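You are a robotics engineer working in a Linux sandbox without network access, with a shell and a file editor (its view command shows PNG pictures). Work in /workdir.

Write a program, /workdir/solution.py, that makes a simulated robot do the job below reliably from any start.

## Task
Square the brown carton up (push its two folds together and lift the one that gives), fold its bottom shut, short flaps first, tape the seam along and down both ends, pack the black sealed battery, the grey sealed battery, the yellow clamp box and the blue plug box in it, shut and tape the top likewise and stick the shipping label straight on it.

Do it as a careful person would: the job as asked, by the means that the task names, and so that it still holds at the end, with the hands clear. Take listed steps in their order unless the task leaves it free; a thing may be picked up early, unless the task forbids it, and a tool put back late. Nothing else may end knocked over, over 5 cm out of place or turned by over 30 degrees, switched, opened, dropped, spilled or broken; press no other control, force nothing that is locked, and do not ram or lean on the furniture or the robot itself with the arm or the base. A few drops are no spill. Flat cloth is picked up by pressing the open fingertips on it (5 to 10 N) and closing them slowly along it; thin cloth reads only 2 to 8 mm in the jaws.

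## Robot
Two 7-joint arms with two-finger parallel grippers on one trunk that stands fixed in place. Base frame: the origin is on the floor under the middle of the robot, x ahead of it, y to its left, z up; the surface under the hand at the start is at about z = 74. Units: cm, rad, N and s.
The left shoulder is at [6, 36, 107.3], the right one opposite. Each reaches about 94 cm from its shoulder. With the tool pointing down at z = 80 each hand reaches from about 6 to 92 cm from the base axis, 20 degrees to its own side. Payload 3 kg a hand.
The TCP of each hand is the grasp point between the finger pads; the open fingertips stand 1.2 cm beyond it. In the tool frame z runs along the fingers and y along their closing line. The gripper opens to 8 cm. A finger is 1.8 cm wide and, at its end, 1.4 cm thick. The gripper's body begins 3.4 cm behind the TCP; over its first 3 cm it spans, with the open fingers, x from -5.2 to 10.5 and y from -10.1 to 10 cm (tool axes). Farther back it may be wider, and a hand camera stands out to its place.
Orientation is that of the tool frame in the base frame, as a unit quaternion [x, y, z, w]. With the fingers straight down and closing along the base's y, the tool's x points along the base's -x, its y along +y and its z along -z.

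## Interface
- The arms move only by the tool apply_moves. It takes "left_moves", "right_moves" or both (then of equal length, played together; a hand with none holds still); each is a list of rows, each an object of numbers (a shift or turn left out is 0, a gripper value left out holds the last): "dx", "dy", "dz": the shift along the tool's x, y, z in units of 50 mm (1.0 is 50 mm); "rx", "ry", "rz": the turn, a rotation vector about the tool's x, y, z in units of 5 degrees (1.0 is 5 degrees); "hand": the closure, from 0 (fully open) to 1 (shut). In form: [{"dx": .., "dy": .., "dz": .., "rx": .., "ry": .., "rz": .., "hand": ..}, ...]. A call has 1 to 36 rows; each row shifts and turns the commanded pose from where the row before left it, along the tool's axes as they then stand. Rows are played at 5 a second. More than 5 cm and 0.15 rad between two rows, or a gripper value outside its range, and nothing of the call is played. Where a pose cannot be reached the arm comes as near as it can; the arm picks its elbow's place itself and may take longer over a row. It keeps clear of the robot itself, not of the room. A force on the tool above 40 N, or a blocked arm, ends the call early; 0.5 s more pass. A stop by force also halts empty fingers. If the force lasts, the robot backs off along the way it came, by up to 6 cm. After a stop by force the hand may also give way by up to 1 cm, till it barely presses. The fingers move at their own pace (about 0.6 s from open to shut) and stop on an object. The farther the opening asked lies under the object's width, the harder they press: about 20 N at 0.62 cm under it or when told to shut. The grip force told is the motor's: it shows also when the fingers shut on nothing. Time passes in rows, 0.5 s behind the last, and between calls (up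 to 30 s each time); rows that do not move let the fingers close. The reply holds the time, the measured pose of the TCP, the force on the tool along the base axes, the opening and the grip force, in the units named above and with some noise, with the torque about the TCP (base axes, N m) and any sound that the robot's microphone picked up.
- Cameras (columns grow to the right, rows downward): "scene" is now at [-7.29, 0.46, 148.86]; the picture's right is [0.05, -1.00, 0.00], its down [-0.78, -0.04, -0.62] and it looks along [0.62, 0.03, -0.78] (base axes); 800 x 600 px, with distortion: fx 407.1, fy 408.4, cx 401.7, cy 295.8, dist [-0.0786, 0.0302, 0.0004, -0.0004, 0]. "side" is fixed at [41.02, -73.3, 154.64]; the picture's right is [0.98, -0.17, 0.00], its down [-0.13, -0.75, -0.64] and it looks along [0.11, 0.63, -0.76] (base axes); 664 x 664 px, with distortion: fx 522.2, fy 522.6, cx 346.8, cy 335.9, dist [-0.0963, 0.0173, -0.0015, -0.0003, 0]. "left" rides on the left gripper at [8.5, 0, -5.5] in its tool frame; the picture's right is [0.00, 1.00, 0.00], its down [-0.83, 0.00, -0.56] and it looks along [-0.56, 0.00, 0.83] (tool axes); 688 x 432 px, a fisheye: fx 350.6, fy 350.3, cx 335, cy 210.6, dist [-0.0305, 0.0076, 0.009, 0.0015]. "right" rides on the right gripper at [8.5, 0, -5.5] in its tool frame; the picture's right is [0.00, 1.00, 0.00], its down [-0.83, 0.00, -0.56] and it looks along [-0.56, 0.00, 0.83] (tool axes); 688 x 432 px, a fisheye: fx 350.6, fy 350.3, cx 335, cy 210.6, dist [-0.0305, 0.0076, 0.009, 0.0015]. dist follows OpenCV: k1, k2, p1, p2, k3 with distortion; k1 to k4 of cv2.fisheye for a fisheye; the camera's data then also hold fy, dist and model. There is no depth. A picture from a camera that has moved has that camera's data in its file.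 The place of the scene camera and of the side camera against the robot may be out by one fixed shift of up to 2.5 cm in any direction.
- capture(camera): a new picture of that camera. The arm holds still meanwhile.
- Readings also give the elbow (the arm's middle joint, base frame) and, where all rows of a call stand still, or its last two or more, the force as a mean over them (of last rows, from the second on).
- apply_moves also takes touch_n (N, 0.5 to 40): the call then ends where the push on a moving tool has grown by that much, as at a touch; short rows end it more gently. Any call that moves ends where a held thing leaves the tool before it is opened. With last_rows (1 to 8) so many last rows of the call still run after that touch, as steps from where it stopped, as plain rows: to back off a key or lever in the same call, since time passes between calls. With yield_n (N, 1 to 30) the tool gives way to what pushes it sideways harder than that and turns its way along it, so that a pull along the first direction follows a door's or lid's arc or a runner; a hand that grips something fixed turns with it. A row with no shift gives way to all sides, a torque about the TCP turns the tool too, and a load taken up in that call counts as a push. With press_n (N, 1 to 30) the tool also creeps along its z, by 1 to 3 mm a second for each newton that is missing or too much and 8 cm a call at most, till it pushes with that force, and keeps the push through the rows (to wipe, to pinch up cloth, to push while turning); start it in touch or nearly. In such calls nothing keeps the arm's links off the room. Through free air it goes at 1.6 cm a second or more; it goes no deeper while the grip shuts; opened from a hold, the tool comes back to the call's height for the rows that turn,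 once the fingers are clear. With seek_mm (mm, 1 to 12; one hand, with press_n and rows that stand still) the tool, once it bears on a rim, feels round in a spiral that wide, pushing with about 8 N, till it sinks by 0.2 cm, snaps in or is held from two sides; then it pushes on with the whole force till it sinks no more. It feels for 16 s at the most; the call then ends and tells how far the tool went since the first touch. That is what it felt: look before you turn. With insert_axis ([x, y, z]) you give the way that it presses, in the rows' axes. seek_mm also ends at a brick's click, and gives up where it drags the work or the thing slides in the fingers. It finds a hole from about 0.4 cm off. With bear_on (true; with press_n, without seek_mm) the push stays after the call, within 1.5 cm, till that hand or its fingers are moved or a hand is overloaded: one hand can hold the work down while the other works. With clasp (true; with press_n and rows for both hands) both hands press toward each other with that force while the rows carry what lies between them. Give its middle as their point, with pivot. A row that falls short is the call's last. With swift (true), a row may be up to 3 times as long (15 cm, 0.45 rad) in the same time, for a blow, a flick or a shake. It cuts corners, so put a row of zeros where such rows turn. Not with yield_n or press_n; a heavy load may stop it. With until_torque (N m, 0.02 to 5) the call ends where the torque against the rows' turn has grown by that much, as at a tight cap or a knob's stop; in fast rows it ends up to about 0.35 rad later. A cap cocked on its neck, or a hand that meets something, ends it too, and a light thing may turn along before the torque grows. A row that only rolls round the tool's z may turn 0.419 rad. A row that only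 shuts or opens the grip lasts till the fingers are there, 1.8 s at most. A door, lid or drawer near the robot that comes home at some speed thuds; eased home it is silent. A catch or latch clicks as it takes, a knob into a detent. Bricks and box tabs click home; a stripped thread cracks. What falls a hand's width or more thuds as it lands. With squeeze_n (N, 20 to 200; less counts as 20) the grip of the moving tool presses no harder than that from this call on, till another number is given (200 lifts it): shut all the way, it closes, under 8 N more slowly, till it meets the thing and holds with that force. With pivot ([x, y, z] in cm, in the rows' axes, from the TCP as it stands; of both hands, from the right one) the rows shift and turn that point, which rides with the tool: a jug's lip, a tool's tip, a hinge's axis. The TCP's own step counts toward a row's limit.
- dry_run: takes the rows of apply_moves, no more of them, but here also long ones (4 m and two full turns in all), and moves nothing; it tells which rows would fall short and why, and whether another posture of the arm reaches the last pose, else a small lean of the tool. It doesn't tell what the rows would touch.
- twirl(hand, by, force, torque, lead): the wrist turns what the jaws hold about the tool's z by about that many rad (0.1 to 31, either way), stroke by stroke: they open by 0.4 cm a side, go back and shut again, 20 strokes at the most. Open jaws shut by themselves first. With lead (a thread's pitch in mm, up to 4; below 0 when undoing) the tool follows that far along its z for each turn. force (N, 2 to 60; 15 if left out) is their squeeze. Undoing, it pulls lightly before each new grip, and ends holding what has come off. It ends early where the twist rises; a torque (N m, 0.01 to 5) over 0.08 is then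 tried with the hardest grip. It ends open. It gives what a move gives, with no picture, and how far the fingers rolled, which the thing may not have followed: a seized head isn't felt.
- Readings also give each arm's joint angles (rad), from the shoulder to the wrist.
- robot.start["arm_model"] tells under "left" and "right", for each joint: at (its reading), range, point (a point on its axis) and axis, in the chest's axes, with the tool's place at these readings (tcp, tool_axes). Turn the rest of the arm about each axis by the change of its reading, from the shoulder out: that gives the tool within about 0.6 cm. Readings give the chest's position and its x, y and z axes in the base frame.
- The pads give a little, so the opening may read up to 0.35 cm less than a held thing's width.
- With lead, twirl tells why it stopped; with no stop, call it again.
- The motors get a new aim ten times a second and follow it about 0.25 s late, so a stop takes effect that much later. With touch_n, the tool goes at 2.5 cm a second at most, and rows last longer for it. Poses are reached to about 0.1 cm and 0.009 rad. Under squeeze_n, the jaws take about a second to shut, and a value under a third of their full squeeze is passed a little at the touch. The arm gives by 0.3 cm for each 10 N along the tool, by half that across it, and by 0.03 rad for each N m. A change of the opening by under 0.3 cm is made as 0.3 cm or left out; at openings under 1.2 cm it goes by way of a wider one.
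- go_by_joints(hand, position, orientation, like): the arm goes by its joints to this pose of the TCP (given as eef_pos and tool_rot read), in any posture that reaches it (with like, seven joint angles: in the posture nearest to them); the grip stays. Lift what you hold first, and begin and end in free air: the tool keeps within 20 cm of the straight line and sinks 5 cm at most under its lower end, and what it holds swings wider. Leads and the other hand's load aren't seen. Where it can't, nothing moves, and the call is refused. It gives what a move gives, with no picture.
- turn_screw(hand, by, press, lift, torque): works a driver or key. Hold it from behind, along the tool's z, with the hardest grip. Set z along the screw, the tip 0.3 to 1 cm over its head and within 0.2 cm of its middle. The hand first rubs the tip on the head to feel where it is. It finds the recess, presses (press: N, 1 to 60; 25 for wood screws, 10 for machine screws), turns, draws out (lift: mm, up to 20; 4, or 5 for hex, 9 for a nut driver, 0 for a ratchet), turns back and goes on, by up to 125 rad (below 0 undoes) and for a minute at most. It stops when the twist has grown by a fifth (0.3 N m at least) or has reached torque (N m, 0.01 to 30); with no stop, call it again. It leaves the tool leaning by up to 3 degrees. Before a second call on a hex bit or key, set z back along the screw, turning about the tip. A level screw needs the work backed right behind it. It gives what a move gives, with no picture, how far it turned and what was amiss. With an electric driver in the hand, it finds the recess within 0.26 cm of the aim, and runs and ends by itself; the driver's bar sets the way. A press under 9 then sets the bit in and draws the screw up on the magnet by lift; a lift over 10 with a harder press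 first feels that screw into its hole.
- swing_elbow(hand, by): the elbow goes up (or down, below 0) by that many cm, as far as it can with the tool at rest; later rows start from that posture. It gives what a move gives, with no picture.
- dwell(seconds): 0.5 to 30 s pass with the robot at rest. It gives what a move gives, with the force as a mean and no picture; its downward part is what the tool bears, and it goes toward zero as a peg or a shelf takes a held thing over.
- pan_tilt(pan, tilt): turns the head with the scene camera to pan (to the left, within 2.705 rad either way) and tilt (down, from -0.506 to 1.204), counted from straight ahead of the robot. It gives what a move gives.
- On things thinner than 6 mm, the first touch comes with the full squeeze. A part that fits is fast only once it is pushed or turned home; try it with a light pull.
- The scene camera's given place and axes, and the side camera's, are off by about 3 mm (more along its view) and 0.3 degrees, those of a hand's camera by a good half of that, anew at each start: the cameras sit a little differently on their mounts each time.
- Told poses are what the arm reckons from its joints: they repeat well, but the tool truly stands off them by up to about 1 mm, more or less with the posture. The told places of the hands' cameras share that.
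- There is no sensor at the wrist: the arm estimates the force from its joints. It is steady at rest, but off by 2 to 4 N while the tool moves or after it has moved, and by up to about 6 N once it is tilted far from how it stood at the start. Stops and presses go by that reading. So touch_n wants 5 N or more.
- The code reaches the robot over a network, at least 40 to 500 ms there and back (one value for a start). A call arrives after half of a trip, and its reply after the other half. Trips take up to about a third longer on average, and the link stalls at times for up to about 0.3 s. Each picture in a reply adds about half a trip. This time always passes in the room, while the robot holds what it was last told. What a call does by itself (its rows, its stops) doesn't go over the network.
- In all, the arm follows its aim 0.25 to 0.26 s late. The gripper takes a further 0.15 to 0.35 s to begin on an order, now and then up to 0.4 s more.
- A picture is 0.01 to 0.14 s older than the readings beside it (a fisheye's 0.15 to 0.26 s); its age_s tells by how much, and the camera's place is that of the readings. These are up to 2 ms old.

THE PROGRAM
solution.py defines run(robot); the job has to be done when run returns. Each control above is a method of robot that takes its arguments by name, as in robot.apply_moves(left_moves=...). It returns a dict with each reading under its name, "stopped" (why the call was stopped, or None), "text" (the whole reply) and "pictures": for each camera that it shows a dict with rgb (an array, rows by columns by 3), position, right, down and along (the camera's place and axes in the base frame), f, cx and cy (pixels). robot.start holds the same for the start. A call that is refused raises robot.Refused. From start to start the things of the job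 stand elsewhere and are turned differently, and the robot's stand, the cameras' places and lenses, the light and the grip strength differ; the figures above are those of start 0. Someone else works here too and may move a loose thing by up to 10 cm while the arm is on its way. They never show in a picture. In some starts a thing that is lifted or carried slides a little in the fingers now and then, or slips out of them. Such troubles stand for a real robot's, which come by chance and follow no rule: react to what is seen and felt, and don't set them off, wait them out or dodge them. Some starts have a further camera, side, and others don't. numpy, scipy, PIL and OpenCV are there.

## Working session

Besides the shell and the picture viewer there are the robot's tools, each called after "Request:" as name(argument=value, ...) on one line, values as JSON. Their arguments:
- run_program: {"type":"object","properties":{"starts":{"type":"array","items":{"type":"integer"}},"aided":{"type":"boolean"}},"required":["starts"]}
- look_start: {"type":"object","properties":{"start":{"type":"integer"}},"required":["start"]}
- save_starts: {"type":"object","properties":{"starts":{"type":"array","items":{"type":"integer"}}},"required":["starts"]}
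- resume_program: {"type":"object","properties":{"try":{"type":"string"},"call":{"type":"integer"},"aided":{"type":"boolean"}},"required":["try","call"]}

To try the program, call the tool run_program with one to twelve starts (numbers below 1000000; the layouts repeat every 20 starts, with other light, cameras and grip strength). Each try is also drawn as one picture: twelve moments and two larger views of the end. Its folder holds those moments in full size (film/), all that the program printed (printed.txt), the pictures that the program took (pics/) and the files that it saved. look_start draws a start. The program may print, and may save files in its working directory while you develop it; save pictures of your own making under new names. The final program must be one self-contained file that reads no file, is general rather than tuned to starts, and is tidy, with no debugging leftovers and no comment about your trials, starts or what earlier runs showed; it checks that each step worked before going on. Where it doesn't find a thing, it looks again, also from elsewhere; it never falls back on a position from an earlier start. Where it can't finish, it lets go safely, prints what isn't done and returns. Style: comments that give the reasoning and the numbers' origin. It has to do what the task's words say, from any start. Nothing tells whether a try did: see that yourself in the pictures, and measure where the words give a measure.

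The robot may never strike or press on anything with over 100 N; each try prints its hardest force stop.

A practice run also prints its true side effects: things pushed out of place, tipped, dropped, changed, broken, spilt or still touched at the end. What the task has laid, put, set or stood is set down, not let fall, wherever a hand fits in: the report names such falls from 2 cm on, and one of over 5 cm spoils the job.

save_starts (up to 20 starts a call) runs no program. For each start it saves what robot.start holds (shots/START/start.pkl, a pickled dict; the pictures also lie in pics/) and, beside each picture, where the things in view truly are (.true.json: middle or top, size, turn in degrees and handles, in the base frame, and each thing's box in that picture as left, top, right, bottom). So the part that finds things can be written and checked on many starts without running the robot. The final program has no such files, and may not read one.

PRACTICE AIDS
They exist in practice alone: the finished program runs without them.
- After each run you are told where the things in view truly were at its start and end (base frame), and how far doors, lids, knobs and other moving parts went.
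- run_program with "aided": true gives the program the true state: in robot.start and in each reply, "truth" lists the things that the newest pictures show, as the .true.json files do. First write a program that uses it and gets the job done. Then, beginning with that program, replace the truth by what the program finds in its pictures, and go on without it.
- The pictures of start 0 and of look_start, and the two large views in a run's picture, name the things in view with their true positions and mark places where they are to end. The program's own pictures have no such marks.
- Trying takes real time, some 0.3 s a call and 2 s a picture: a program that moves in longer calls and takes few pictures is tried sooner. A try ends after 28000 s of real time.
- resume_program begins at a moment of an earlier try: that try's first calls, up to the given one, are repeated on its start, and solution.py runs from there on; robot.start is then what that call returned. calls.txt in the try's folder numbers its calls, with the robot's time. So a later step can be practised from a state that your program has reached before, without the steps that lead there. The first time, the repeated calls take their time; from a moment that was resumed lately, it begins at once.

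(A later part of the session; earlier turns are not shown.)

```bash
cd /workdir && cat base.py && cat aid.py && echo ------E8 && cat e8.py
```

```text
import math, json, pickle
import numpy as np
import cv2
from scipy.spatial.transform import Rotation as Rot, Slerp

def unit(v):
    v = np.asarray(v, float); return v / np.linalg.norm(v)
def V(*a): return np.array(a, float)
def rot(axis, deg): return Rot.from_rotvec(unit(axis) * math.radians(deg)).as_matrix()
def frame(z, x=None, y=None):
    z = unit(z)
    if x is not None:
        x = np.asarray(x, float); x = unit(x - z * (x @ z)); y = np.cross(z, x)
    else:
        y = np.asarray(y, float); y = unit(y - z * (y @ z)); x = np.cross(y, z)
    return np.column_stack([x, y, z])
X, Y, Z = np.eye(3)
DOWN = frame(-Z, x=-X)

class Bot:
    def __init__(s, robot):
        s.r = robot; s.last = robot.start; s.cmd = {h: s.pose(h) for h in ('left', 'right')}
    def pose(s, h):
        return np.array(s.last[h + '_eef_pos'], float), Rot.from_quat(s.last[h + '_tool_rot']).as_matrix()
    def force(s, h): return np.array(s.last[h + '_force'], float)
    def gap(s, h): return s.last[h + '_finger_gap']
    def take(s, rep):
        s.last = {**s.last, **rep}
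        if rep.get('stopped'): s.cmd = {h: s.pose(h) for h in s.cmd}
        return rep
    def rows(s, start, poses, hand=None):
        p, R = start; out = []
        for q, Q in poses:
            d = R.T @ (q - p) / 5; w = Rot.from_matrix(R.T @ Q).as_rotvec() / math.radians(5)
            row = dict(dx=d[0], dy=d[1], dz=d[2], rx=w[0], ry=w[1], rz=w[2])
            row = {k: float(v) for k, v in row.items()}
            if hand is not None: row['hand'] = hand
            out.append(row); p, R = q, Q
        return out
    def go(s, left=None, right=None, step=3.0, turn=7.0, hand=None, **kw):
        """left/right: lists of waypoints (p,R), equal length"""
        tg = {h: (w if isinstance(w, list) else [w]) for h, w in (('left', left), ('right', right)) if w is not None}
        cur = {h: s.cmd[h] for h in tg}; path = {h: [] for h in tg}
        for i in range(len(next(iter(tg.values())))):
            n = 1
            for h in tg:
                q, Q = tg[h][i]; p, R = cur[h]
                if Q is None: Q = R
                tg[h][i] = (np.array(q, float), Q)
                n = max(n, math.ceil(np.linalg.norm(q - p) / step), math.ceil(math.degrees(Rot.from_matrix(R.T @ Q).magnitude()) / turn))
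            for h in tg:
                q, Q = tg[h][i]; p, R = cur[h]; w = Rot.from_matrix(R.T @ Q).as_rotvec()
                path[h] += [(p + (q - p) * k / n, R @ Rot.from_rotvec(w * k / n).as_matrix()) for k in range(1, n + 1)]
                cur[h] = (q, Q)
        n = len(next(iter(path.values())))
        for a in range(0, n, 36):
            rep = s.take(s.r.apply_moves(**{h + '_moves': s.rows(s.cmd[h], path[h][a:a + 36], hand) for h in tg}, **kw))
            short = [k + ': ' + str(rep[k]) for k in rep if 'out of reach' in k or 'short' in k]
            if short: print('SHORT', short); rep['stopped'] = s.last['stopped'] = rep['stopped'] or 'short'
            for h in tg: s.cmd[h] = s.pose(h) if rep['stopped'] or 'press_n' in kw or 'yield_n' in kw else path[h][a:a + 36][-1]
            if rep['stopped']: break
        return rep
    def grip(s, h, c, n=1, **kw):
        return s.take(s.r.apply_moves(**{h + '_moves': [dict(hand=c)] * n}, **kw))
    def still(s, h='right', n=2):
        return s.take(s.r.apply_moves(**{h + '_moves': [dict(dx=0.0)] * n}))
    def snap(s, cam):
        rep = s.r.capture(camera=cam); s.take(rep); return rep['pictures'][cam]
    def show(s, tag=''):
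        L = s.last
        print(tag, 't=%.1f' % L['time_s'], *['%s %s F%s g%.2f' % (h[0], L[h + '_eef_pos'], L[h + '_force'], L[h + '_finger_gap']) for h in ('left', 'right')], L['stopped'] or '')

def look_pose(cam_at, target, up_x):
    """tool pose that puts the hand camera at cam_at looking at target; tool x roughly along up_x"""
    a = unit(np.asarray(target, float) - cam_at)
    C = frame(a, x=up_x)
    Ct = frame(V(-0.5625, 0, 0.8268), y=Y)
    R = C @ Ct.T
    return np.asarray(cam_at) - R @ V(8.5, 0, -5.5), R
def T(b):
    return {t['name']: t for t in b.last.get('truth', [])}
def st(b, tag='', cam=None):
    if cam:
        for c in cam.split(): b.snap(c)
    t = T(b); o = []
    for n, v in t.items():
        if n == 'brown carton': o.append('C%s y%d t%s' % (v['centre'], v['yaw'], v['tilt']))
        elif n.startswith('brown') and 'now' in v and (abs(v['now']) >= 1) and n != 'brown carton back wall': o.append('%s=%d' % (''.join(w[:1] for k, w in enumerate(n.split()[2:])), v['now']))
    L = b.last
    print(tag, ' '.join(sorted(o)), '|', L['left_force'], L['right_force'], (L['stopped'] or '')[:110].replace('stopped in ','').replace('the force on the tool','F'))
def tilt(d, t): # tool pointing down and toward d by t deg
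    return d*math.sin(math.radians(t)) - Z*math.cos(math.radians(t))
def at(p, R, off): return (p - R @ V(*off), R)
import builtins
_log = open('log.txt', 'w')
def print(*a):
    builtins.print(*a, file=_log, flush=True)
def th(b, name):
    t = T(b).get(name)
    return t and {k: t[k] for k in ('centre','yaw','tilt','size','handles') if k in t}
def variant(b): return {429.5:0,390.1:1,421.9:2,435.5:3,412.4:4,334.2:5}[b.r.start['pictures']['scene']['f']]
def yawv(d): return V(math.cos(math.radians(d)), math.sin(math.radians(d)), 0)
def move_item(b, name, to, yaw2):
    t = T(b)[name]; c = V(*t['centre']); z = 74 + t['size'][2] - 1.8
    def R(yaw):
        a = yawv(yaw); return frame(-Z, x=a if a[0] < 0 else -a)
    b.go(left=[(V(c[0],c[1],90),R(t['yaw'])),(V(c[0],c[1],z),R(t['yaw']))], hand=0, step=4.5, turn=8)
    b.grip('left',1,n=2)
    b.go(left=[(V(c[0],c[1],z+8),None),(V(*to,z+8),R(yaw2)),(V(*to,z+.1),R(yaw2))], step=4.5, turn=8)
    b.grip('left',0); b.go(left=(V(*to,92),None), step=4.5)
def wall(b):
    t=T(b); return t.get('brown carton left wall',t.get('brown carton right wall',{})).get('now')
def cframe(b):
    c = T(b)['brown carton']; u = yawv(c['yaw']); return V(c['centre'][0], c['centre'][1], 74), u, np.cross(Z, u)
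def box(b):
    t=T(b)['brown carton inside']; return V(t['top'][0],t['top'][1],74), t['yaw']
def sb(b,tag='',cam=None):
    if cam:
        for c in cam.split(): b.snap(c)
    t=T(b); o=[]
    for n,v in t.items():
        if n=='brown carton inside': o.append('B%s y%d'%(v['top'],v['yaw']))
        elif n=='brown carton' and abs(v['tilt']-90)>1: o.append('TILT%d'%v['tilt'])
        elif n.endswith('flap') and abs(v['now'])>=1: o.append('%s=%d'%(''.join(w[:1] if w!='back' else 'k' for w in n.split()[2:4]),round(v['now'])))
        elif n.endswith('left wall') and abs(v['now']-90)>1: o.append('w=%d'%v['now'])
    L=b.last
    print(tag,' '.join(sorted(o)),'|',L['left_force'],L['right_force'],(L['stopped'] or '')[:90].replace('stopped in ','').replace('the force on the tool','F'))
def box(b):
    for k in range(5):
        t=T(b)
        if 'brown carton inside' in t: t=t['brown carton inside']; return V(t['top'][0],t['top'][1],74), t['yaw']
        g=lambda n:V(*t['brown carton'+n]['centre'])
        for a,c in ((' left wall',' right wall'),('',' back wall')):
            if 'brown carton'+a in t and 'brown carton'+c in t and 'brown carton' in t:
                m=(g(a)+g(c))/2; return V(m[0],m[1],74), t['brown carton']['yaw']
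        b.snap(['side','right','left','scene','scene'][k])
def gunpose(p,T=-X,n=-38,grip=(-5.5,-1.83)):
    a=math.radians(-n); gx=-Z*math.cos(a)-T*math.sin(a); gz=np.cross(Z,T); G=frame(gz,x=gx)
    o=p-G@V(14.2,-4.98,0); return (o+G@V(*grip,0),frame(-gz,x=-gx))
def roller(b):
    p,R=b.pose('right'); return p+R@V(-19.7,-3.15,0)
def gtrue(b,c):
    g=T(b).get('red tape gun')
    if not g: return None
    m=V(*g['centre']); h=V(*g['handles'][0]); d=h-m; l=math.degrees(math.atan2(-d[0],d[2]))-11.0; a=math.radians(l)
    return 'lean %.0f'%l, np.round(m+V(14.2*math.sin(a)-4.98*math.cos(a),0,-14.2*math.cos(a)-4.98*math.sin(a))-c,1)
------E8
ITEMS=['black sealed battery','grey sealed battery','yellow clamp box','blue plug box']
def run(robot):
    b = Bot(robot)
    o,u,v = cframe(b)
    lay={37:13,49:5,58:17,46:15}[round(o[0])]
    x0,y0={13:(50,12),5:(52,14),17:(52,14),15:(52,12)}[lay]
    def P(a, bb, h): return o + a*u + bb*v + h*Z
    for n,to,yaw in {13:[(2,(72,48),0)],5:[(0,(76,48),0)],17:[(0,(78,50),0)],15:[(0,(75,46),90),(3,(64,50),90),(1,(78,30),0)]}[lay]:
        for i in range(2):
            if np.hypot(*(V(*T(b)[ITEMS[n]]['centre'][:2])-to))>2: move_item(b,ITEMS[n],to,yaw)
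    b.go(left=(V(50,30,95),DOWN),step=4.5,turn=8)
    Rl=frame(-Z,x=-u); Rr=frame(-Z,x=u)
    b.go(left=[(P(-9,0,14),Rl),(P(-9,0,2.5),Rl)], right=[(P(11,0,14),Rr),(P(11,0,2.9),Rr)], hand=0, step=4.5); b.show()
    b.go(left=(P(-9,0,1.0),Rl), step=.3, touch_n=7)
    b.go(right=(P(11,0,1.0),Rr), step=.3, touch_n=7)
    pl,pr=b.pose('left')[0]-.35*Z,b.pose('right')[0]-.35*Z
    b.go(left=(pl,Rl),right=(pr,Rr)); st(b,'pressed')
    a=-90-math.degrees(math.atan2(u[1],u[0])); o2=V(x0,y0,74)
    def D(t): Q=rot(Z,a*t); c=o+(o2-o)*t; return (c+Q@(pl-o),Q@Rl),(c+Q@(pr-o),Q@Rr)
    ts=(.25,.5,.75,1)
    b.go(left=[D(t)[0] for t in ts],right=[D(t)[1] for t in ts],step=1.5,turn=3); st(b,'drag')
    b.go(left=(D(1)[0][0]+9*Z,None),right=(D(1)[1][0]+9*Z,None))
    o,u,v = cframe(b)
    def RR(t): return frame(tilt(-u, t), x=-u+.01*Z)
    def RL(t): return frame(tilt(u, t), x=-u-.01*Z)
    C=(0.9,0,1.2); CL=(-0.9,0,1.2); M=(0,0,1.2)
    def Lp(t,a=-12.1,h=.12): return at(P(a,0,h+1.8*math.sin(math.radians(t))), RL(t), CL)
    b.go(left=[Lp(5,-12.6,8),Lp(5,-12.6,1.2)], right=[at(P(30.,0,9), RR(12), C),at(P(30.,0,2), RR(12), C)], hand=0.2, step=4, turn=8)
    b.go(left=Lp(5,-12.3), right=at(P(29.6,0,1.1), RR(12), C))
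    b.go(right=at(P(27.5,0,1.1), RR(12), C), step=.25, touch_n=8)
    p,R=b.pose('right'); a0=(p+R@V(*C)-o)@u; print('a0',a0)
    A=a0-41.0
    def Rp(phi,th,dd=0,t=12,off=(0,0)):
        f=math.radians(phi); x,z=24+17*math.cos(f),17*math.sin(f); d=math.hypot(x,z)+dd; ps=math.atan2(z,x)+math.radians(th)
        return at(P(A+d*math.cos(ps)+off[0],0,.48+d*math.sin(ps)+off[1]),RR(t),C)
    b.go(right=[Rp(*a) for a in [(2,0,-.4),(4,.5,-.7),(8,1,-.7),(14,2,-.6),(22,2,-.4),(30,2,-.3)]], step=.5); st(b,30)
    if wall(b)<10: return
    ph=(40,50,60,70,76,81)
    b.go(left=[Lp(t,-12.5) for t in (12,20,26,28,28,28)], right=[Rp(f,th,0,12-max(0,f-40)*.17) for f,th in zip(ph,(1,1,1,.7,.4,0))], step=1.5, turn=5); st(b,81)
    r=b.go(right=[b.cmd['right']]*4, press_n=10, bear_on=True); st(b,'press'); print(r['text'])
    b.go(left=[Lp(28,-14,1),Lp(20,-33,22)], step=3, turn=7); st(b,'left away'); b.show()
    p0,R0=b.cmd['right']=b.pose('right'); f0=math.radians(81)
    def arc(f,dz=0): f=math.radians(f); return (p0+17*(math.cos(f)-math.cos(f0))*u+(17*(math.sin(f)-math.sin(f0))+dz)*Z,R0)
    b.go(right=[arc(f) for f in (85,90,95,100)], step=1.5); st(b,100)
    for top in (132,137,142):
        ph=list(range(105,top,5))+[top]
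        b.go(right=[arc(f,.15) for f in ph], step=1.5); st(b,top)
        b.go(right=[arc(f,.25) for f in ph[::-1]+[100,95,90]], step=1.5); st(b,90)
        b.go(right=[arc(88,.5),arc(88,1.2)], step=.3); b.still(n=5); st(b,'free')
        f=wall(b)
        if f>84 or top==142: break
        b.go(right=[arc(f,1.2),arc(f,0)], step=1); st(b,'again')
        b.go(right=[arc(g,0) for g in np.linspace(f,100,5)], step=1.5); st(b,100)
    b.go(right=(b.cmd['right'][0]+4*Z,None)); b.take(robot.dwell(seconds=4)); st(b,'dwell')
    if wall(b)<70: return
    o,u,v = cframe(b)
    L,Rr=frame(u,x=Z),frame(-u,x=Z)
    def both(g,h): return dict(left=at(P(-12.35-g,0,h),L,M), right=at(P(12.35+g,0,h),Rr,M))
    b.go(left=(P(-24,0,22),frame(tilt(u,30),x=-v)), right=at(P(19,0,22),RR(45),M),step=4,turn=8)
    b.go(**both(5,14), hand=0.1, step=4,turn=8); b.go(**both(1,11.5), step=2); st(b,'near'); b.show()
    b.go(**both(-.4,11.5), step=.4); st(b,'clasp')
    l0,r0=b.cmd['left'],b.cmd['right']; c=P(0,0,8.85)
    def turn(p,a,h): Q=rot(-u,a); return (c+(h-8.85)*Z+Q@(p[0]-c),Q@p[1])
    for seq in ([(0,10.5),(15,13.7),(30,16),(45,17.4)],[(60,17.6),(75,16.8),(90,14.6)]):
        b.go(left=[turn(l0,*s) for s in seq], right=[turn(r0,*s) for s in seq], step=2.5, turn=5); st(b,'turn %s'%(seq[-1],))
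    l1,r1=b.cmd['left'],b.cmd['right']
    b.go(left=(l1[0]-.9*Z,l1[1]), right=(r1[0]-.9*Z,r1[1]), step=.4); st(b,'down')
    b.go(left=(l1[0]-.9*Z-u*1.,l1[1]), right=(r1[0]-.9*Z+u*1.,r1[1]), step=.4); st(b,'release')
    b.go(left=(l1[0]-.9*Z-u*6,l1[1]), right=(r1[0]-.9*Z+u*6,r1[1]), step=2); st(b,'away')
    b.take(robot.dwell(seconds=3)); st(b,'dwell','scene'); print(th(b,'brown carton'))
```

```bash
cd /workdir && for r in 017 018 024 038 039 044; do echo "------ $r"; awk '/^def run/,0' runs/${r}_start5/solution.py; done; echo; grep -n "^def " runs/038_start5/solution.py | tail -20
```

```text
------ 017
def run(robot):
    b = Bot(robot); b.snap('scene')
    o,u,v = cframe(b); st(b,'start')
    p0,R0=b.pose('right'); f0=math.radians(135)
    def arc(f,dz=0): f=math.radians(f); return (p0+17*(math.cos(f)-math.cos(f0))*u+(17*(math.sin(f)-math.sin(f0))+dz)*Z,R0)
    b.take(robot.dwell(seconds=10)); st(b,'held')
    b.go(right=[arc(f,.1) for f in (130,120,110,100,95,90)], step=1.5); st(b,90)
    for d in (.2,.4,.6,1,2): b.go(right=arc(90,d), step=.2); st(b,'up %s'%d)
    for i in range(4): b.take(robot.dwell(seconds=5)); st(b,'dwell')
------ 018
def run(robot):
    b = Bot(robot); b.snap('scene')
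    o,u,v = cframe(b); st(b,'start'); ax=-u
    c=o+8.85*Z
    b.go(right=(b.cmd['right'][0]+5*Z,None))
    b.go(left=(c+24*ax+14*Z,frame(tilt(-ax,25),x=-X)), right=(c-22*ax+14*Z,frame(tilt(ax,25),x=-X+ax)),step=4.5,turn=8)
    def both(half,dz=0): return dict(left=clasp_pose(1,c+dz*Z,half,-20,15,ax),right=clasp_pose(-1,c+dz*Z,half,-20,15,ax))
    b.go(**both(17,4),hand=0.1,step=4.5,turn=8); b.go(**both(12.9)); st(b,'near'); b.show()
    r=b.go(**{h:[w]*4 for h,w in both(12.9).items()},press_n=12,clasp=True); st(b,'clasp'); print(r['text'])
    b.still(n=3); b.show()
    l0,r0=b.pose('left'),b.pose('right'); b.cmd=dict(left=l0,right=r0)
    def turn(p,a,h): Q=rot(ax,a); return (c+(h-8.85)*Z+Q@(p[0]-c),Q@p[1])
    for seq in ([(0,10.5),(15,13.7),(30,16),(45,17.4)],[(60,17.6),(75,16.8),(90,14.6)]):
        b.go(left=[turn(l0,*s) for s in seq], right=[turn(r0,*s) for s in seq], step=2.5, turn=5); st(b,'turn %s'%(seq[-1],))
    b.snap('side'); b.snap('scene'); print(th(b,'brown carton'))
    l1,r1=b.cmd['left'],b.cmd['right']
    b.go(left=(l1[0]-.9*Z,l1[1]), right=(r1[0]-.9*Z,r1[1]), step=.4); st(b,'down')
    b.go(left=(l1[0]-.9*Z+ax*1.,l1[1]), right=(r1[0]-.9*Z-ax*1.,r1[1]), step=.4); st(b,'release')
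    b.go(left=(l1[0]+2*Z+ax*6,l1[1]), right=(r1[0]+2*Z-ax*6,r1[1]), step=2); st(b,'away')
    b.take(robot.dwell(seconds=2)); st(b,'dwell','scene side')
    for t in T(b).values():
        if t['name'].startswith('brown'): print({k:v for k,v in t.items() if k not in('box','moves','shut_open')})
------ 024
def run(robot):
    b = Bot(robot); b.snap('scene'); c,yaw=box(b); sb(b,'start')
    p=c+8.68*X; R0=frame(-Z,x=-Y); c2=V(50,4,74); HL=18.65; H=18.3
    b.go(right=[(p+29.5*Z,R0),(p+25.6*Z,R0)],hand=.5,step=3,turn=8); b.grip('right',1,squeeze_n=30); sb(b,'pinch')
    def Q(a,h=25.6): q=rot(Z,-a); return (c+(c2-c)*min(1,a/90)+q@(p-c)+h*Z,q@R0)
    b.go(right=[Q(a) for a in list(range(15,91,15))],step=2.5,turn=5); sb(b,'yaw')
    c=c2; hinge=c-8.68*Y+HL*Z; p0,R0=Q(90)
    def B(a): q=rot(X,a); return (hinge+q@(p0-hinge)-.1*Z,q@R0)
    for a in (20,40,60): b.go(right=B(a),step=1,turn=4); sb(b,'out %d'%a)
    R=frame(tilt(-Y,15),x=-Y); b.grip('left',1)
    for s in (1,-1):
        def F(a,r):
            a=math.radians(a); q=c+s*X*(12.17-r*math.sin(a)+.17*math.cos(a))+(H+r*math.cos(a)+.17*math.sin(a))*Z-1.5*Y
            return at(q+s*X*1.3,R,(-.9,0,1.2))
        b.go(left=[(F(-15,8)[0]+3*Z,R),F(-12,7.5)],step=3,turn=8)
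        b.go(left=[F(a,r) for a,r in ((0,7.3),(15,7.2),(30,7),(45,6.8))],step=1.2); sb(b,45)
        b.go(left=[F(a,r) for a,r in ((60,6.8),(75,7),(90,7.3))],step=1.2); sb(b,90)
        for a,r in ((100,7.7),(110,8.1),(117,8.4)):
            r=b.go(left=F(a,r),step=.5,touch_n=12); sb(b,a)
            if r['stopped']: break
        b.take(robot.dwell(seconds=8 if s==1 else 3)); sb(b,'held')
        b.go(left=[F(a,r) for a,r in ((90,7.3),(70,7),(50,9),(30,12))],step=1.5); sb(b,'up','scene')
------ 038
def run(robot):
    b = Bot(robot); c=V(49.4,3.25,74)
    grip=V(46.03,-35.32,76.95); R=frame(-Z,x=-yawv(35)); p,RL=b.cmd['left']=b.pose('left')
    r=b.go(right=[gunpose(V(31,-4,98),n=-35),gunpose(V(40,-13,98),n=-25),gunpose(V(62,-20,92),n=-8),(grip+30*Z,R),(grip+1*Z,R)],left=[(p+5*Z,RL),(p+8*Z+12*Y,RL),(p+8*Z+16*Y,RL),(p+8*Z+16*Y,RL),(p+8*Z+16*Y,RL)],step=3.5)
    if r['stopped']: return
    b.go(right=(grip,R),step=.5); b.grip('right',.4); b.go(right=(grip+18*Z,R),step=4); b.snap('scene'); print(th(b,'red tape gun'))
    def hh(th):
        t=math.radians(th); return max(12.35*math.sin(t)+11.2*math.cos(t),12.35*math.sin(t)-7.6*math.cos(t))
    def both(th,half,dz=0): 
        return [cp(sg,c+(hh(th)+dz)*Z,half,th-180,-30+52*th/180) for sg in (1,-1)]
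    def go(tag,*a,**k):
        w=[both(*x) for x in a]; r=b.go(left=[x[0] for x in w],right=[x[1] for x in w],**k); sb(b,tag); print('   ',b.last['left_joint angles'],b.last['right_joint angles'],th(b,'brown carton')); return r['stopped']
    b.go(right=[(c-24*Y+24*Z,frame(tilt(Y,50),x=-X))],step=4,turn=8)
    if go('pre',(0,15,7),hand=.1,step=4,turn=8): return
    if go('near',(0,9.8),step=2): return
    if go('clasp',(0,8.45),step=.4): return
    for a in (range(0,91,15),range(105,181,15)):
        if go(a[-1],*[(t,8.45,1.2) for t in a],step=2,turn=6): return
    go('down',(180,8.45,0.1),step=.4); go('free',(180,9.6,.1),step=.5); go('away',(180,14,5),step=2); sb(b,'','scene side')
    for t in T(b).values():
        if t['name'].startswith('brown'): print({k:v for k,v in t.items() if k in('name','centre','pivot','top')})
------ 039
def run(robot):
    b = Bot(robot); c=V(49.45,3.25,74); H=9.95; HL=10.3
    def pin(s,x,a=0,r=6.8):
        q=rot(X,-s*a); return (c+x*X+s*8.68*Y+HL*Z+q@V(0,0,r),q@DOWN)
    def go(tag,**k):
        r=b.go(**k); sb(b,tag); return r['stopped']
    if go('up',left=[(c+20*Y+24*Z,frame(tilt(-Y,40),x=-X)),pin(1,5,0,13)],right=[(c-20*Y+24*Z,frame(tilt(Y,40),x=-X)),pin(-1,-5,0,13)],hand=.5,step=4,turn=8): return
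    if go('down',left=pin(1,5),right=pin(-1,-5),step=2): return
    b.take(robot.apply_moves(left_moves=[dict(hand=1)],right_moves=[dict(hand=1)],squeeze_n=60))
    if go('62',right=[pin(-1,-5,a) for a in (15,30,45,62)],step=1,turn=4): return
    b.take(robot.dwell(seconds=5))
    go('32',right=[pin(-1,-5,a) for a in (47,32)],step=1,turn=4)
    b.take(robot.apply_moves(left_moves=[dict(hand=.6)],right_moves=[dict(hand=.6)]))
    go('off',left=[pin(1,5,0,14),pin(1,5,0,16)],right=[pin(-1,-5,32,14),(c-30*Y+28*Z,DOWN)],step=4,turn=8)
    b.snap('scene'); sb(b,'splayed','side'); c,yaw=box(b); print(c,yaw)
    R0=frame(-Z,x=Y)
    def inb(x,h,roll=0,y=-2.65): return (c+V(x,y,h),rot(Y,-roll)@R0)
    for name,s,far in (('yellow clamp box',1,1),('blue plug box',-1,1),('black sealed battery',1,0),('grey sealed battery',-1,None)):
        b.snap('scene'); t=T(b)[name]; p=V(*t['centre']); L,W,h=t['size']; d=1.0 if h>5 else .6
        a=yawv(t['yaw']); a=a if a@V(-1,1,0)>0 else -a; R=frame(-Z,x=a); g=V(p[0],p[1],74+h-d)
        if go('over',left=[(V(p[0],p[1],100),R),(g+5*Z,R)],hand=0,step=4.5,turn=8): return
        b.go(left=(g,R),step=2); b.still('left'); f0=b.force('left'); b.grip('left',1,squeeze_n=60)
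        b.go(left=(V(p[0],p[1],101),R),step=4); b.still('left'); print(name,'weight',b.force('left')-f0,b.gap('left'))
        z=.7+h-d
        if go('above',left=[inb(0,27,y=-3.5)],step=4,turn=8): return
        if go('in',left=[inb(0,11,y=-3.5),inb(0,z+2),inb(s*.9,z+1)],step=2): return
        go('set',left=inb(s*.9,z-.1),step=.4)
        b.grip('left',1-(W+1.2)/8)
        if far is None: go('out',left=[inb(s*.9,z+3),inb(0,11,y=-3.3),inb(0,24,y=-3.3)],step=2); break
        b.go(left=inb(s*.9,.7+h+1.8),step=2); b.grip('left',1)
        x=.9-W/2-1.9; zp=3.9 if h<5 else 4.6
        if go('roll',left=[inb(s*x,.7+h+2.1,-s*24)],step=1,turn=5): return
        if go('low',left=[inb(s*x,zp+.3,-s*24)],step=1): return
        if go('push',left=[inb(s*1.0,zp,0)],step=.6,turn=4): return
        if far:
            b.take(robot.apply_moves(left_moves=[dict(hand=k) for k in np.linspace(.9,0,10)])); sb(b,'open'); b.grip('left',.5)
        go('out',left=[inb(0,zp+1),inb(0,11,y=-3.3),inb(0,27,y=-3.3)],step=3); b.snap('left'); print(th(b,name))
    b.snap('left'); sb(b)
    for n in T(b):
        if n.endswith(('box','battery')): print(th(b,n))
------ 044
def run(robot):
    b = Bot(robot); c=V(49.25,3.3,74); H=9.95; HL=H+.35
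    def go(tag,**k):
        r=b.go(**k); sb(b,tag); return r['stopped']
    def J(): print('   ',b.last['left_joint angles'],b.last['right_joint angles'])
    R=frame(tilt(Y,20),x=Y)
    if go('park',left=(c+22*Y+(H+18)*Z,frame(-Z,x=Y-X)),right=(c-14*Y+(H+16)*Z,R),hand=1,step=4.5,turn=8): return
    for s in (1,-1):
        def F(a,r=8.6,dz=0):
            a=math.radians(a); return at(c+s*X*(12.17-r*math.sin(a))+(H+r*math.cos(a)+dz)*Z,R,(-.9,0,1.2))
        b.go(right=[F(0,12),F(0,9.3)],step=3,turn=8)
        if go(108,right=[F(a,8.6,-.3) for a in (0,5,10,20,30,45,60,75,90,100,108)],step=.8): return
        b.take(robot.dwell(seconds=3))
        go('up',right=[F(a,r) for a,r in ((90,8.6),(70,8.6),(50,10),(30,13))],step=1.5); J()
    Rh=frame(tilt(Y,25),x=Y)
    def Hd(h): return at(c-2.8*Y+(H+h)*Z,Rh,(-.9,0,1.2))
    b.go(right=[Hd(12),Hd(5)],hand=0,step=3)
    go('hold',right=Hd(-.2),step=1)
    d=rot(Z,-35)@X; Re=frame(tilt(d,20),x=-d)
    def E(a,r=8.6,dz=-.3):
        a=math.radians(a); return at(c-9.5*X+Y*(8.68-r*math.sin(a))+Z*(HL+r*math.cos(a)+dz),Re,(.9,0,1.2))
    if go('over',left=[E(0,13),E(0,9.5)],step=3): return
    J()
    if go(44,left=[E(k) for k in (0,5,10,20,30,44)],step=.8): return
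    Rp=frame(tilt(Y,50),x=Y)
    def P(a,r=6.8):
        a=math.radians(a)
        return at(c+4*X-Y*(8.68-r*math.sin(a)+.18*math.cos(a))+Z*(HL+r*math.cos(a)+.18*math.sin(a)),Rp,(.9 if a<math.radians(40) else -.9,0,1.2))
    if go('out',right=[(Hd(6)[0]-2*Y,None),(Hd(14)[0]-8*Y,None),P(-50,14)],step=4,turn=8): return
    b.grip('right',.7)
    if go(89,left=[E(k) for k in (52,60,70,80)]+[E(89,8.4,.1)],right=[P(-50,14)]*3+[P(-50,10),P(-50,7.2)],step=.8): return
    b.take(robot.dwell(seconds=3))
    Rq=frame(tilt(-Y,30),x=Y)
    def Q(h,y=3,x=-2): return at(c+x*X+y*Y+Z*(HL+.18+h),Rq,(.9,0,1.2))
    if go('over',left=[E(70,8.6,.2),E(50,9,.3),E(40,13),Q(11,6),Q(6,3.5)],step=3): return
    go('down',left=[Q(3,3.5),Q(.2)],step=.8)
    b.go(left=[b.cmd['left']]*5, press_n=8, bear_on=True); sb(b,'press'); J()
    for a in ((-35,-15,0),(15,30,45),(60,75,88)):
        if go(a[-1],right=[P(k,6.8 if k<50 else 6) for k in a],step=1): return
    b.take(robot.dwell(seconds=5)); b.cmd['left']=b.pose('left')
    go('free',right=[P(*a) for a in [(70,6),(52,6),(30,7),(10,10),(0,16)]],left=[Q(h,y) for h,y in ((1,3),(3,3.5),(6,5),(9,7),(12,9))],step=2)
    b.go(right=(V(45,-30,100),DOWN),left=(V(45,25,100),frame(-Z,x=Y-X)),step=4.5,turn=8); sb(b,'free','scene side'); print(th(b,'red tape gun'),box(b))

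71:def look_pose(cam_at, target, up_x):
112:def T(b):
114:def st(b, tag='', cam=None):
123:def tilt(d, t): # tool pointing down and toward d by t deg
125:def at(p, R, off): return (p - R @ V(*off), R)
128:def print(*a):
130:def th(b, name):
133:def variant(b): return {429.5:0,390.1:1,421.9:2,435.5:3,412.4:4,334.2:5}[b.r.start['pictures']['scene']['f']]
134:def yawv(d): return V(math.cos(math.radians(d)), math.sin(math.radians(d)), 0)
135:def move_item(b, name, to, yaw2):
143:def wall(b):
145:def cframe(b):
147:def box(b):
149:def sb(b,tag='',cam=None):
160:def box(b):
169:def gunpose(p,T=-X,n=-38,grip=(-5.5,-1.83)):
172:def roller(b):
174:def gtrue(b,c):
179:def cp(sg,c,half,roll,slope):
182:def run(robot):
```

```bash
cd /workdir && for f in e10 e11 e12 e9; do echo "------ $f"; cat $f.py; done; cat kin.py; cat col.py; cat lg
```

```text
------ e10
def run(robot):
    b = Bot(robot); c=V(49.4,3.25,74); H=9.95; HL=10.3
    def go(tag,**k):
        r=b.go(**k)
        if tag not in ('over','above','up','low','out') or r['stopped']: sb(b,tag)
        return r['stopped']
    R0=frame(-Z,x=Y)
    def pin(s,x,a=0,r=6.8):
        q=rot(X,-s*a); return (c+x*X+s*8.68*Y+HL*Z+q@V(0,0,r),q@DOWN)
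    go('52',right=pin(-1,-5,52),step=1,turn=4)
    b.grip('left',.6); go('off',left=pin(1,5,0,16),step=4); b.snap('scene'); sb(b,'','side'); print(box(b))
    def inb(x,h,roll=0,y=-2.65): return (c+V(x,y,h),rot(Y,-roll)@R0)
    def reach(roll): f=math.radians(abs(roll)); return 11.6-10.3*math.cos(f)+3.4*math.sin(f)
    for name,s,roll,far in (('yellow clamp box',1,0,1),('blue plug box',-1,18,1),('black sealed battery',-1,18,0),('grey sealed battery',1,3,0)):
        b.snap('scene'); t=T(b)[name]; p=V(*t['centre']); L,W,h=t['size']; d=1.0 if h>5 else .6
        a=yawv(t['yaw']); a=a if a@V(-1,1,0)>0 else -a; R=frame(-Z,x=a); g=V(p[0],p[1],74+h-d)
        if go('over',left=[(V(p[0],p[1],100),R),(g+5*Z,R)],hand=0,step=4.5,turn=8): return
        b.go(left=(g,R),step=2); b.still('left'); f0=b.force('left'); b.grip('left',1,squeeze_n=60)
        b.go(left=(V(p[0],p[1],101),R),step=4); b.still('left'); print(name,'weight',b.force('left')-f0,b.gap('left'))
        f=math.radians(roll); z=.7+(h-d)*math.cos(f)+W/2*math.sin(f); x=reach(roll); top=.7+h
        if go('above',left=[inb(0,27,y=-3.5)],step=4,turn=8): return
        if go('in',left=[inb(0,11,y=-3.5),inb(0,z+2),inb(s*x,z+1,s*roll)],step=2,turn=5): return
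        go('set',left=inb(s*x,z-.05,s*roll),step=.4)
        b.take(robot.apply_moves(left_moves=[dict(hand=k) for k in np.linspace(1-W/8,max(0,1-(W+(3 if roll>5 else .9))/8),4)]))
        if go('up',left=[inb(s*x,top+2.8,s*roll),inb(-s*.9,top+2)],step=1,turn=5): return
        if far:
            b.grip('left',1)
            if s>0:
                if go('low',left=[inb(-reach(20),top+2.2,-20),inb(-reach(20),top+.5,-20)],step=1,turn=5): return
                if go('mid',left=[inb(-1.0,top+.1,0)],step=.5,turn=4): return
            elif go('low',left=[inb(.9,top-.6)],step=1): return
            if go('push',left=[inb(s*1.3,top-.6,0 if s>0 else -4)],step=.6,turn=4): return
            b.take(robot.apply_moves(left_moves=[dict(hand=k) for k in np.linspace(.9,0,10)])); sb(b,'open'); b.grip('left',.5)
        go('out',left=[inb(0,top+2),inb(0,11,y=-3.3),inb(0,27,y=-3.3)],step=3); b.snap('left'); print(th(b,name))
    go('40',right=pin(-1,-5,38),step=1,turn=4); b.grip('right',.6)
    go('off',right=[pin(-1,-5,38,14),(c-30*Y+28*Z,DOWN)],step=4,turn=8); b.snap('left'); sb(b,'','scene')
    for n in T(b):
        if n.endswith(('box','battery')): print(th(b,n))
------ e11
def run(robot):
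    b = Bot(robot); c=V(49.25,3.4,74); top=10.48
    def go(tag,**k):
        r=b.go(**k); sb(b,tag); print('     ',np.round(roller(b)-c-top*Z,1),gtrue(b,c+top*Z),r.get('heard'),b.last['right_joint angles']); return r['stopped']
    g = T(b)['red tape gun']; gx=yawv(g['yaw']); G=frame(Z,x=gx)
    grip=V(*g['centre'])+G@V(-5.5,-1.83,0); R=frame(-Z,x=-gx)
    d=rot(Z,-52)@X; RL=frame(tilt(d,33),x=-d)
    def Hd(h): return at(c-7.5*X+(top+h)*Z,RL,(.9,0,1.2))
    b.go(right=[(grip+10*Z,R),(grip,R)],left=[Hd(12),Hd(6)],hand=0,step=4)
    b.grip('right',1,squeeze_n=200); b.go(left=Hd(.3),step=.8)
    b.go(left=[b.cmd['left']]*5,press_n=16,bear_on=True); sb(b,'press')
    def Gp(x,h,l=8,y=0): return gunpose(c+x*X+y*Y+(top+h)*Z,n=-l)
    if go('there',right=[(grip+12*Z,R),(grip+30*Z,R),Gp(17,17-top,8,-24),Gp(17,17-top),Gp(15,-5)],step=3): return
    if go('wall',right=Gp(13.1,-5),step=.4): return
    if go('half',right=[Gp(13.1,-.3)]+[Gp(12.2+1.0*math.cos(a),1.0*math.sin(a)) for a in (.5,1,1.57)]+[Gp(1,1.05)],step=.7): return
    RL=frame(tilt(-Y,38),x=Y); p,Q=b.cmd['left']=b.pose('left')
    def Hd(h): return at(c-2*X+6.3*Y+(top+h)*Z,RL,(.9,0,1.2))
    if go('aside',left=[(p+3*Z,Q),(p+5*Z+6*Y,Q),Hd(4),Hd(.3)],step=2): return
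    b.go(left=[b.cmd['left']]*5,press_n=14,bear_on=True)
    k=dict(step=.7,turn=3)
    if go(-12,right=[Gp(-5,1.05,20),Gp(-12.3,1.1,50)],**k): return
    if go('corner',right=[Gp(-13.2,.9,52),Gp(-13.9,0,55),Gp(-13.8,-.8,55),Gp(-13.2,-1.5,55)],**k): return
    if go('down',right=[Gp(-13.2,-7,55)],**k): return
    if go('cut',right=[Gp(-13.2,-7,39)],step=.6,turn=2): return
    if go('off',right=[Gp(-15,-7,39),Gp(-17,-3,35),Gp(-18,3,35,-4)],step=1): return
    p,Q=b.cmd['left']=b.pose('left')
    if go('back',right=[gunpose(V(40,-13,94),n=-25),gunpose(V(62,-20,92),n=-8),(grip+30*Z,R),(grip+1*Z,R)],left=[(p+5*Z,Q),(p+8*Z+12*Y,Q),(p+8*Z+16*Y,Q),(p+8*Z+16*Y,Q)],step=3.5): return
    b.go(right=(grip,R),step=.5); b.grip('right',.4); b.go(right=(grip+18*Z,R),step=4); b.snap('scene'); print(th(b,'red tape gun'))
    for s in (1,-1):
        r=b.go(left=[(c+V(0,14,24),frame(-Z,x=Y-X)),look_pose(c+V(s*24,8,22),c+V(s*12,0,6),s*X+.6*Y)] if s<0 else [look_pose(c+V(26,14,22),c+V(12,0,6),Y)],step=4,turn=8); b.snap('left')
------ e12
def run(robot):
    b = Bot(robot); c=V(49.5,3.3,74); top=10.48; f=X; s=Y; edge=V(64.8,-25,81.5); t=27
    R=frame(tilt(f,t),x=s); up=f*math.cos(math.radians(t))+Z*math.sin(math.radians(t))
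    def P(a,g,dz=.4,back=0):
        a=math.radians(a); return (edge+3.8*(1-math.cos(a))*f+3.8*math.sin(a)*Z+g/2*up+dz*R[:,2]-back*f,R)
    def log(tag,cam='right'):
        b.snap(cam); print(tag,th(b,'shipping label'),b.gap('right'),b.force('right'),b.last['stopped'] or '')
    b.go(left=(c+V(0,18,26),frame(-Z,x=Y)),right=[(P(0,4.2,back=3)[0]+8*Z,R)],step=4,turn=8,hand=1-4.2/8)
    b.go(right=[P(0,4.2,back=3),P(0,4.2,back=-.1)],step=1); log('in')
    b.go(right=[P(a,4.2,back=-.1) for a in (15,30)],step=.5); log(30)
    w=[(40,3.2),(50,2.2),(58,1.2),(63,.3),(63,0),(63,0)]
    rows=b.rows(b.cmd['right'],[P(*k) for k in w])
    for r,k in zip(rows,w): r['hand']=1-k[1]/8
    b.take(robot.apply_moves(right_moves=rows)); b.cmd['right']=P(63,0); b.grip('right',1,squeeze_n=40); log('shut')
    p=b.cmd['right'][0]
    b.go(right=[(p+d[0]*f+d[1]*Z,R) for d in ((1,2),(2,5),(2,9),(0,14))],step=1.2); log('up'); print(th(b,'label feeder'))
    def Q(x,h): return (c+V(x,-4.2,top+h),R)
    b.go(right=Q(-1,13),step=3); log('over')
    for x,h in ((-1.5,9),(-2.5,6),(-3.5,3.3)):
        b.go(right=Q(x,h),step=1); log((x,h))
    RL=frame(tilt(-Y,30),x=Y)
    def L(x,h,y=-4.2): return at(c+V(x,y,top+h),RL,(.9,0,1.2))
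    b.go(left=[L(4,8,4)],step=3,hand=1); log('left')
------ e9
def run(robot):
    b = Bot(robot); c=V(49.5,3.3,74); top=10.48
    def log(tag,cam='right'):
        b.snap(cam); print(tag,th(b,'shipping label'),b.gap('right'),b.force('right'),b.last['stopped'] or '')
    def Rt(t): return frame(tilt(X,t),x=Y)
    def Q(x,h,t=27): return (c+V(x,-4.2,top+h),Rt(t))
    b.go(right=Q(1,13,40),step=3); log('over')
    b.go(right=[Q(0,8,40),Q(-2.5,5.5,35),Q(-3.5,3.3)],step=1); log('laid')
    def G(a,g,t,dz=0):
        a=math.radians(a); R=Rt(t); up=X*math.cos(math.radians(t))+Z*math.sin(math.radians(t))
        return (c+V(-1.9-3.8*math.cos(a),-4.2,top+3.8*math.sin(a)+dz)+g/2*up+.4*R[:,2],R)
    w=[(63,1.5,24),(63,3,19),(60,4.5,14),(56,6,9),(52,7.5,4),(48,7.5,0),(42,7.5,-4)]
    rows=b.rows(b.cmd['right'],[G(*k) for k in w])
    for r,k in zip(rows,w): r['hand']=1-k[1]/8
    b.take(robot.apply_moves(right_moves=rows)); b.cmd['right']=G(*w[-1]); log('open')
    b.go(right=G(33,7.5,-4),step=.2); log('low')
    b.go(right=G(33,7.5,-4,-1),step=.15,touch_n=10); b.show(); log('press')
    p,R=b.cmd['right']
    b.go(right=[(p+.6*Z,R),(p+.6*Z-3.8*X,R)],step=.5); log('back')
    b.go(right=(p-.8*Z-3.8*X,R),step=.15,touch_n=10); log('press2')
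    b.go(right=[(p+.6*Z-3.8*X,R),(p+.6*Z-7.5*X,R)],step=.5); log('back')
    b.go(right=(p-.8*Z-7.5*X,R),step=.15,touch_n=10); log('press3')
    b.go(right=Q(0,14,0),step=3); log('done'); b.snap('scene')
import pickle, numpy as np, math
from base import *
from scipy.optimize import least_squares
S0=pickle.load(open('/workdir/shots/0/start.pkl','rb'))
CH=np.array(S0['chest position'])
def rod(a,t):
    K=np.array([[0,-a[2],a[1]],[a[2],0,-a[0]],[-a[1],a[0],0]]); return np.eye(3)+math.sin(t)*K+(1-math.cos(t))*K@K
class Arm:
    def __init__(s,h):
        m=S0['arm_model'][h]; s.at=np.array(m['at']); s.rng=np.array(m['range']); s.pt=np.array(m['point'])+CH
        s.ax=np.array([unit(a) for a in m['axis']]); s.tcp=np.array(m['tcp'])+CH; s.T=Rot.from_matrix(np.array(m['tool_axes']).T).as_matrix()
    def fk(s,q):
        R=np.eye(3); t=np.zeros(3); P=[]; A=[]
        for i in range(7):
            P.append(R@s.pt[i]+t); A.append(R@s.ax[i])
            Q=rod(s.ax[i],q[i]-s.at[i]); t=t+R@(s.pt[i]-Q@s.pt[i]); R=R@Q
        return R@s.tcp+t, R@s.T, np.array(P), np.array(A)
    def margin(s,q): return np.minimum(q-s.rng[:,0], s.rng[:,1]-q)
    def step(s,q,p,R,n=8):
        for _ in range(n):
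            a,B,P,A=s.fk(q); e=np.r_[(p-a)/30, Rot.from_matrix(R@B.T).as_rotvec()]
            J=np.vstack([np.cross(A,a-P).T/30, A.T]); Ji=J.T@np.linalg.inv(J@J.T+1e-4*np.eye(6))
            lo=np.maximum(0,0.6-(q-s.rng[:,0])); hi=np.maximum(0,0.6-(s.rng[:,1]-q))
            g=(lo-hi)*0.3+0.004*(s.at-q)
            dq=Ji@e+(np.eye(7)-Ji@J)@g; dq*=min(1,0.3/np.abs(dq).max())
            q=np.clip(q+dq,s.rng[:,0],s.rng[:,1])
        a,B,P,A=s.fk(q)
        return q, np.linalg.norm(p-a), math.degrees(Rot.from_matrix(R@B.T).magnitude())
    def follow(s,way,q=None,verbose=True):
        q=s.at.copy() if q is None else q; p,R=s.fk(q)[:2]; out=[]
        for a,B in way:
            w=Rot.from_matrix(R.T@B).as_rotvec(); n=max(1,math.ceil(np.linalg.norm(a-p)/3),math.ceil(np.linalg.norm(w)/.12)); we=wr=0; mm=9
            for k in range(1,n+1):
                q,e,r=s.step(q,p+(a-p)*k/n,R@Rot.from_rotvec(w*k/n).as_matrix()); we=max(we,e); wr=max(wr,r); mm=min(mm,s.margin(q).min())
            p,R=a,B; P=s.fk(q)[2]; out.append((we,wr,mm))
            if verbose: print(np.round(a,0),'err %.1f %.0f'%(we,wr),'q',np.round(q,2),'m%d %.2f'%(s.margin(q).argmin()+1,mm),'elb',np.round(P[3]),'wr',np.round(P[4]))
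        s.q=q; return np.array(out)
LA,RA=Arm('left'),Arm('right')
def tilt(d, t): return d*math.sin(math.radians(t)) - Z*math.cos(math.radians(t))
from base import *
def tilt(d, t): return d*math.sin(math.radians(t)) - Z*math.cos(math.radians(t))
def at(p, R, off): return (p - R @ V(*off), R)
def bx(name,p,R,lo,hi):
    lo,hi=V(*lo),V(*hi); return (name,p+R@((lo+hi)/2),R,(hi-lo)/2)
def hand(pose,gap=0,n=''):
    p,R=pose; g=gap/2
    return [bx(n+'f1',p,R,(-.9,g,-1.5),(.9,g+1.4,1.2)),bx(n+'f2',p,R,(-.9,-g-1.4,-1.5),(.9,-g,1.2)),
      bx(n+'f1b',p,R,(-1.05,g,-3.4),(1.05,g+2.7,-1.5)),bx(n+'f2b',p,R,(-1.05,-g-2.7,-3.4),(1.05,-g,-1.5)),
      bx(n+'body',p,R,(-2,-10.3,-11),(2,10.3,-3.4)),bx(n+'small',p,R,(-5.2,-2.5,-8.3),(-2,2.5,-4.7)),
      bx(n+'cam',p,R,(7.7,-1.2,-8.5),(10.7,1.2,-5.3)),bx(n+'brk',p,R,(2,-1.2,-10),(8,1.2,-7.5)),bx(n+'wrist',p,R,(-4.4,-4.4,-30),(4.4,4.4,-11))]
def carton(c,H,fl=(0,0,0,0),R=np.eye(3),base=0):
    # fl: +Y long, -Y long, +X short, -X short
    o=[]
    for s,a in ((1,fl[0]),(-1,fl[1])):
        o.append(bx('wL%d'%s,c,R,(-12.35,s*8.68-.18,base),(12.35,s*8.68+.18,H+.35)))
        o.append(bx('fL%d'%s,c+R@V(0,s*8.68,H+.35),R@rot(X,s*a),(-12,-.18,0),(12,.18,8.6)))
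    for s,a in ((1,fl[2]),(-1,fl[3])):
        o.append(bx('wS%d'%s,c,R,(s*12.17-.18,-8.85,base),(s*12.17+.18,8.85,H)))
        o.append(bx('fS%d'%s,c+R@V(s*12.17,0,H),R@rot(Y,-s*a),(-.18,-8.2,0),(.18,8.2,8.6)))
    return o
def pts(b,d=.6):
    _,c,R,h=b; g=[np.linspace(-k,k,max(2,int(2*k/d)+2)) for k in h]; P=np.stack(np.meshgrid(*g),-1).reshape(-1,3)
    P=P[(np.abs(np.abs(P)-h)<1e-6).any(1)]; return c+P@R.T
def sd(P,b):
    _,c,R,h=b; q=np.abs((P-c)@R)-h; return np.linalg.norm(np.maximum(q,0),axis=1)+np.minimum(q.max(1),0)
def clear(A,B,skip=()):
    best=(99,'','')
    for a in A:
        if any(a[0].endswith(s) for s in skip): continue
        P=None
        for b in B:
            if np.linalg.norm(a[1]-b[1])-np.linalg.norm(a[3])-np.linalg.norm(b[3])>min(best[0],6): continue
            if P is None: P=pts(a)
            d=min(sd(P,b).min(),sd(pts(b),a).min())
            if d<best[0]: best=(round(d,1),a[0],b[0])
    return '%.1f %s/%s'%best
def gunpose(p,T=-X,n=-38,grip=(-5.5,-1.83)):
    """tool pose and gun frame with the roller's axis at p; surface normal n deg in the gun frame points down"""
    a=math.radians(-n); gx=-Z*math.cos(a)-T*math.sin(a); gz=np.cross(Z,T); G=frame(gz,x=gx)
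    o=p-G@V(14.2,-4.98,0); return (o+G@V(*grip,0),frame(-gz,x=-gx)),(o,G)
def gun(oG):
    o,G=oG; o2=o+G@V(3.73,.97,0)
    return [bx('handle',o,G,(-15.4,-3.1,-1.6),(-2,-.6,1.6))]+[bx('roll',o2,G@rot(Z,a),(-5.2,-1.4,-2.9),(5.2,1.4,2.9)) for a in range(0,180,30)]+[bx('neck',o+G@V(14.2,-4.98,0),G@rot(Z,142),(-1.2,-1.4,-2.9),(8,1.4,2.9))]
#!/bin/bash
cat $(ls -d /workdir/runs/* | tail -1)/log.txt | sed 's/fb=90 //;s/kb=90 //;s/lb=90 //;s/rb=90 //;s/w=87 //;s/kt=-32 //' | cut -c1-${1:-150}
```

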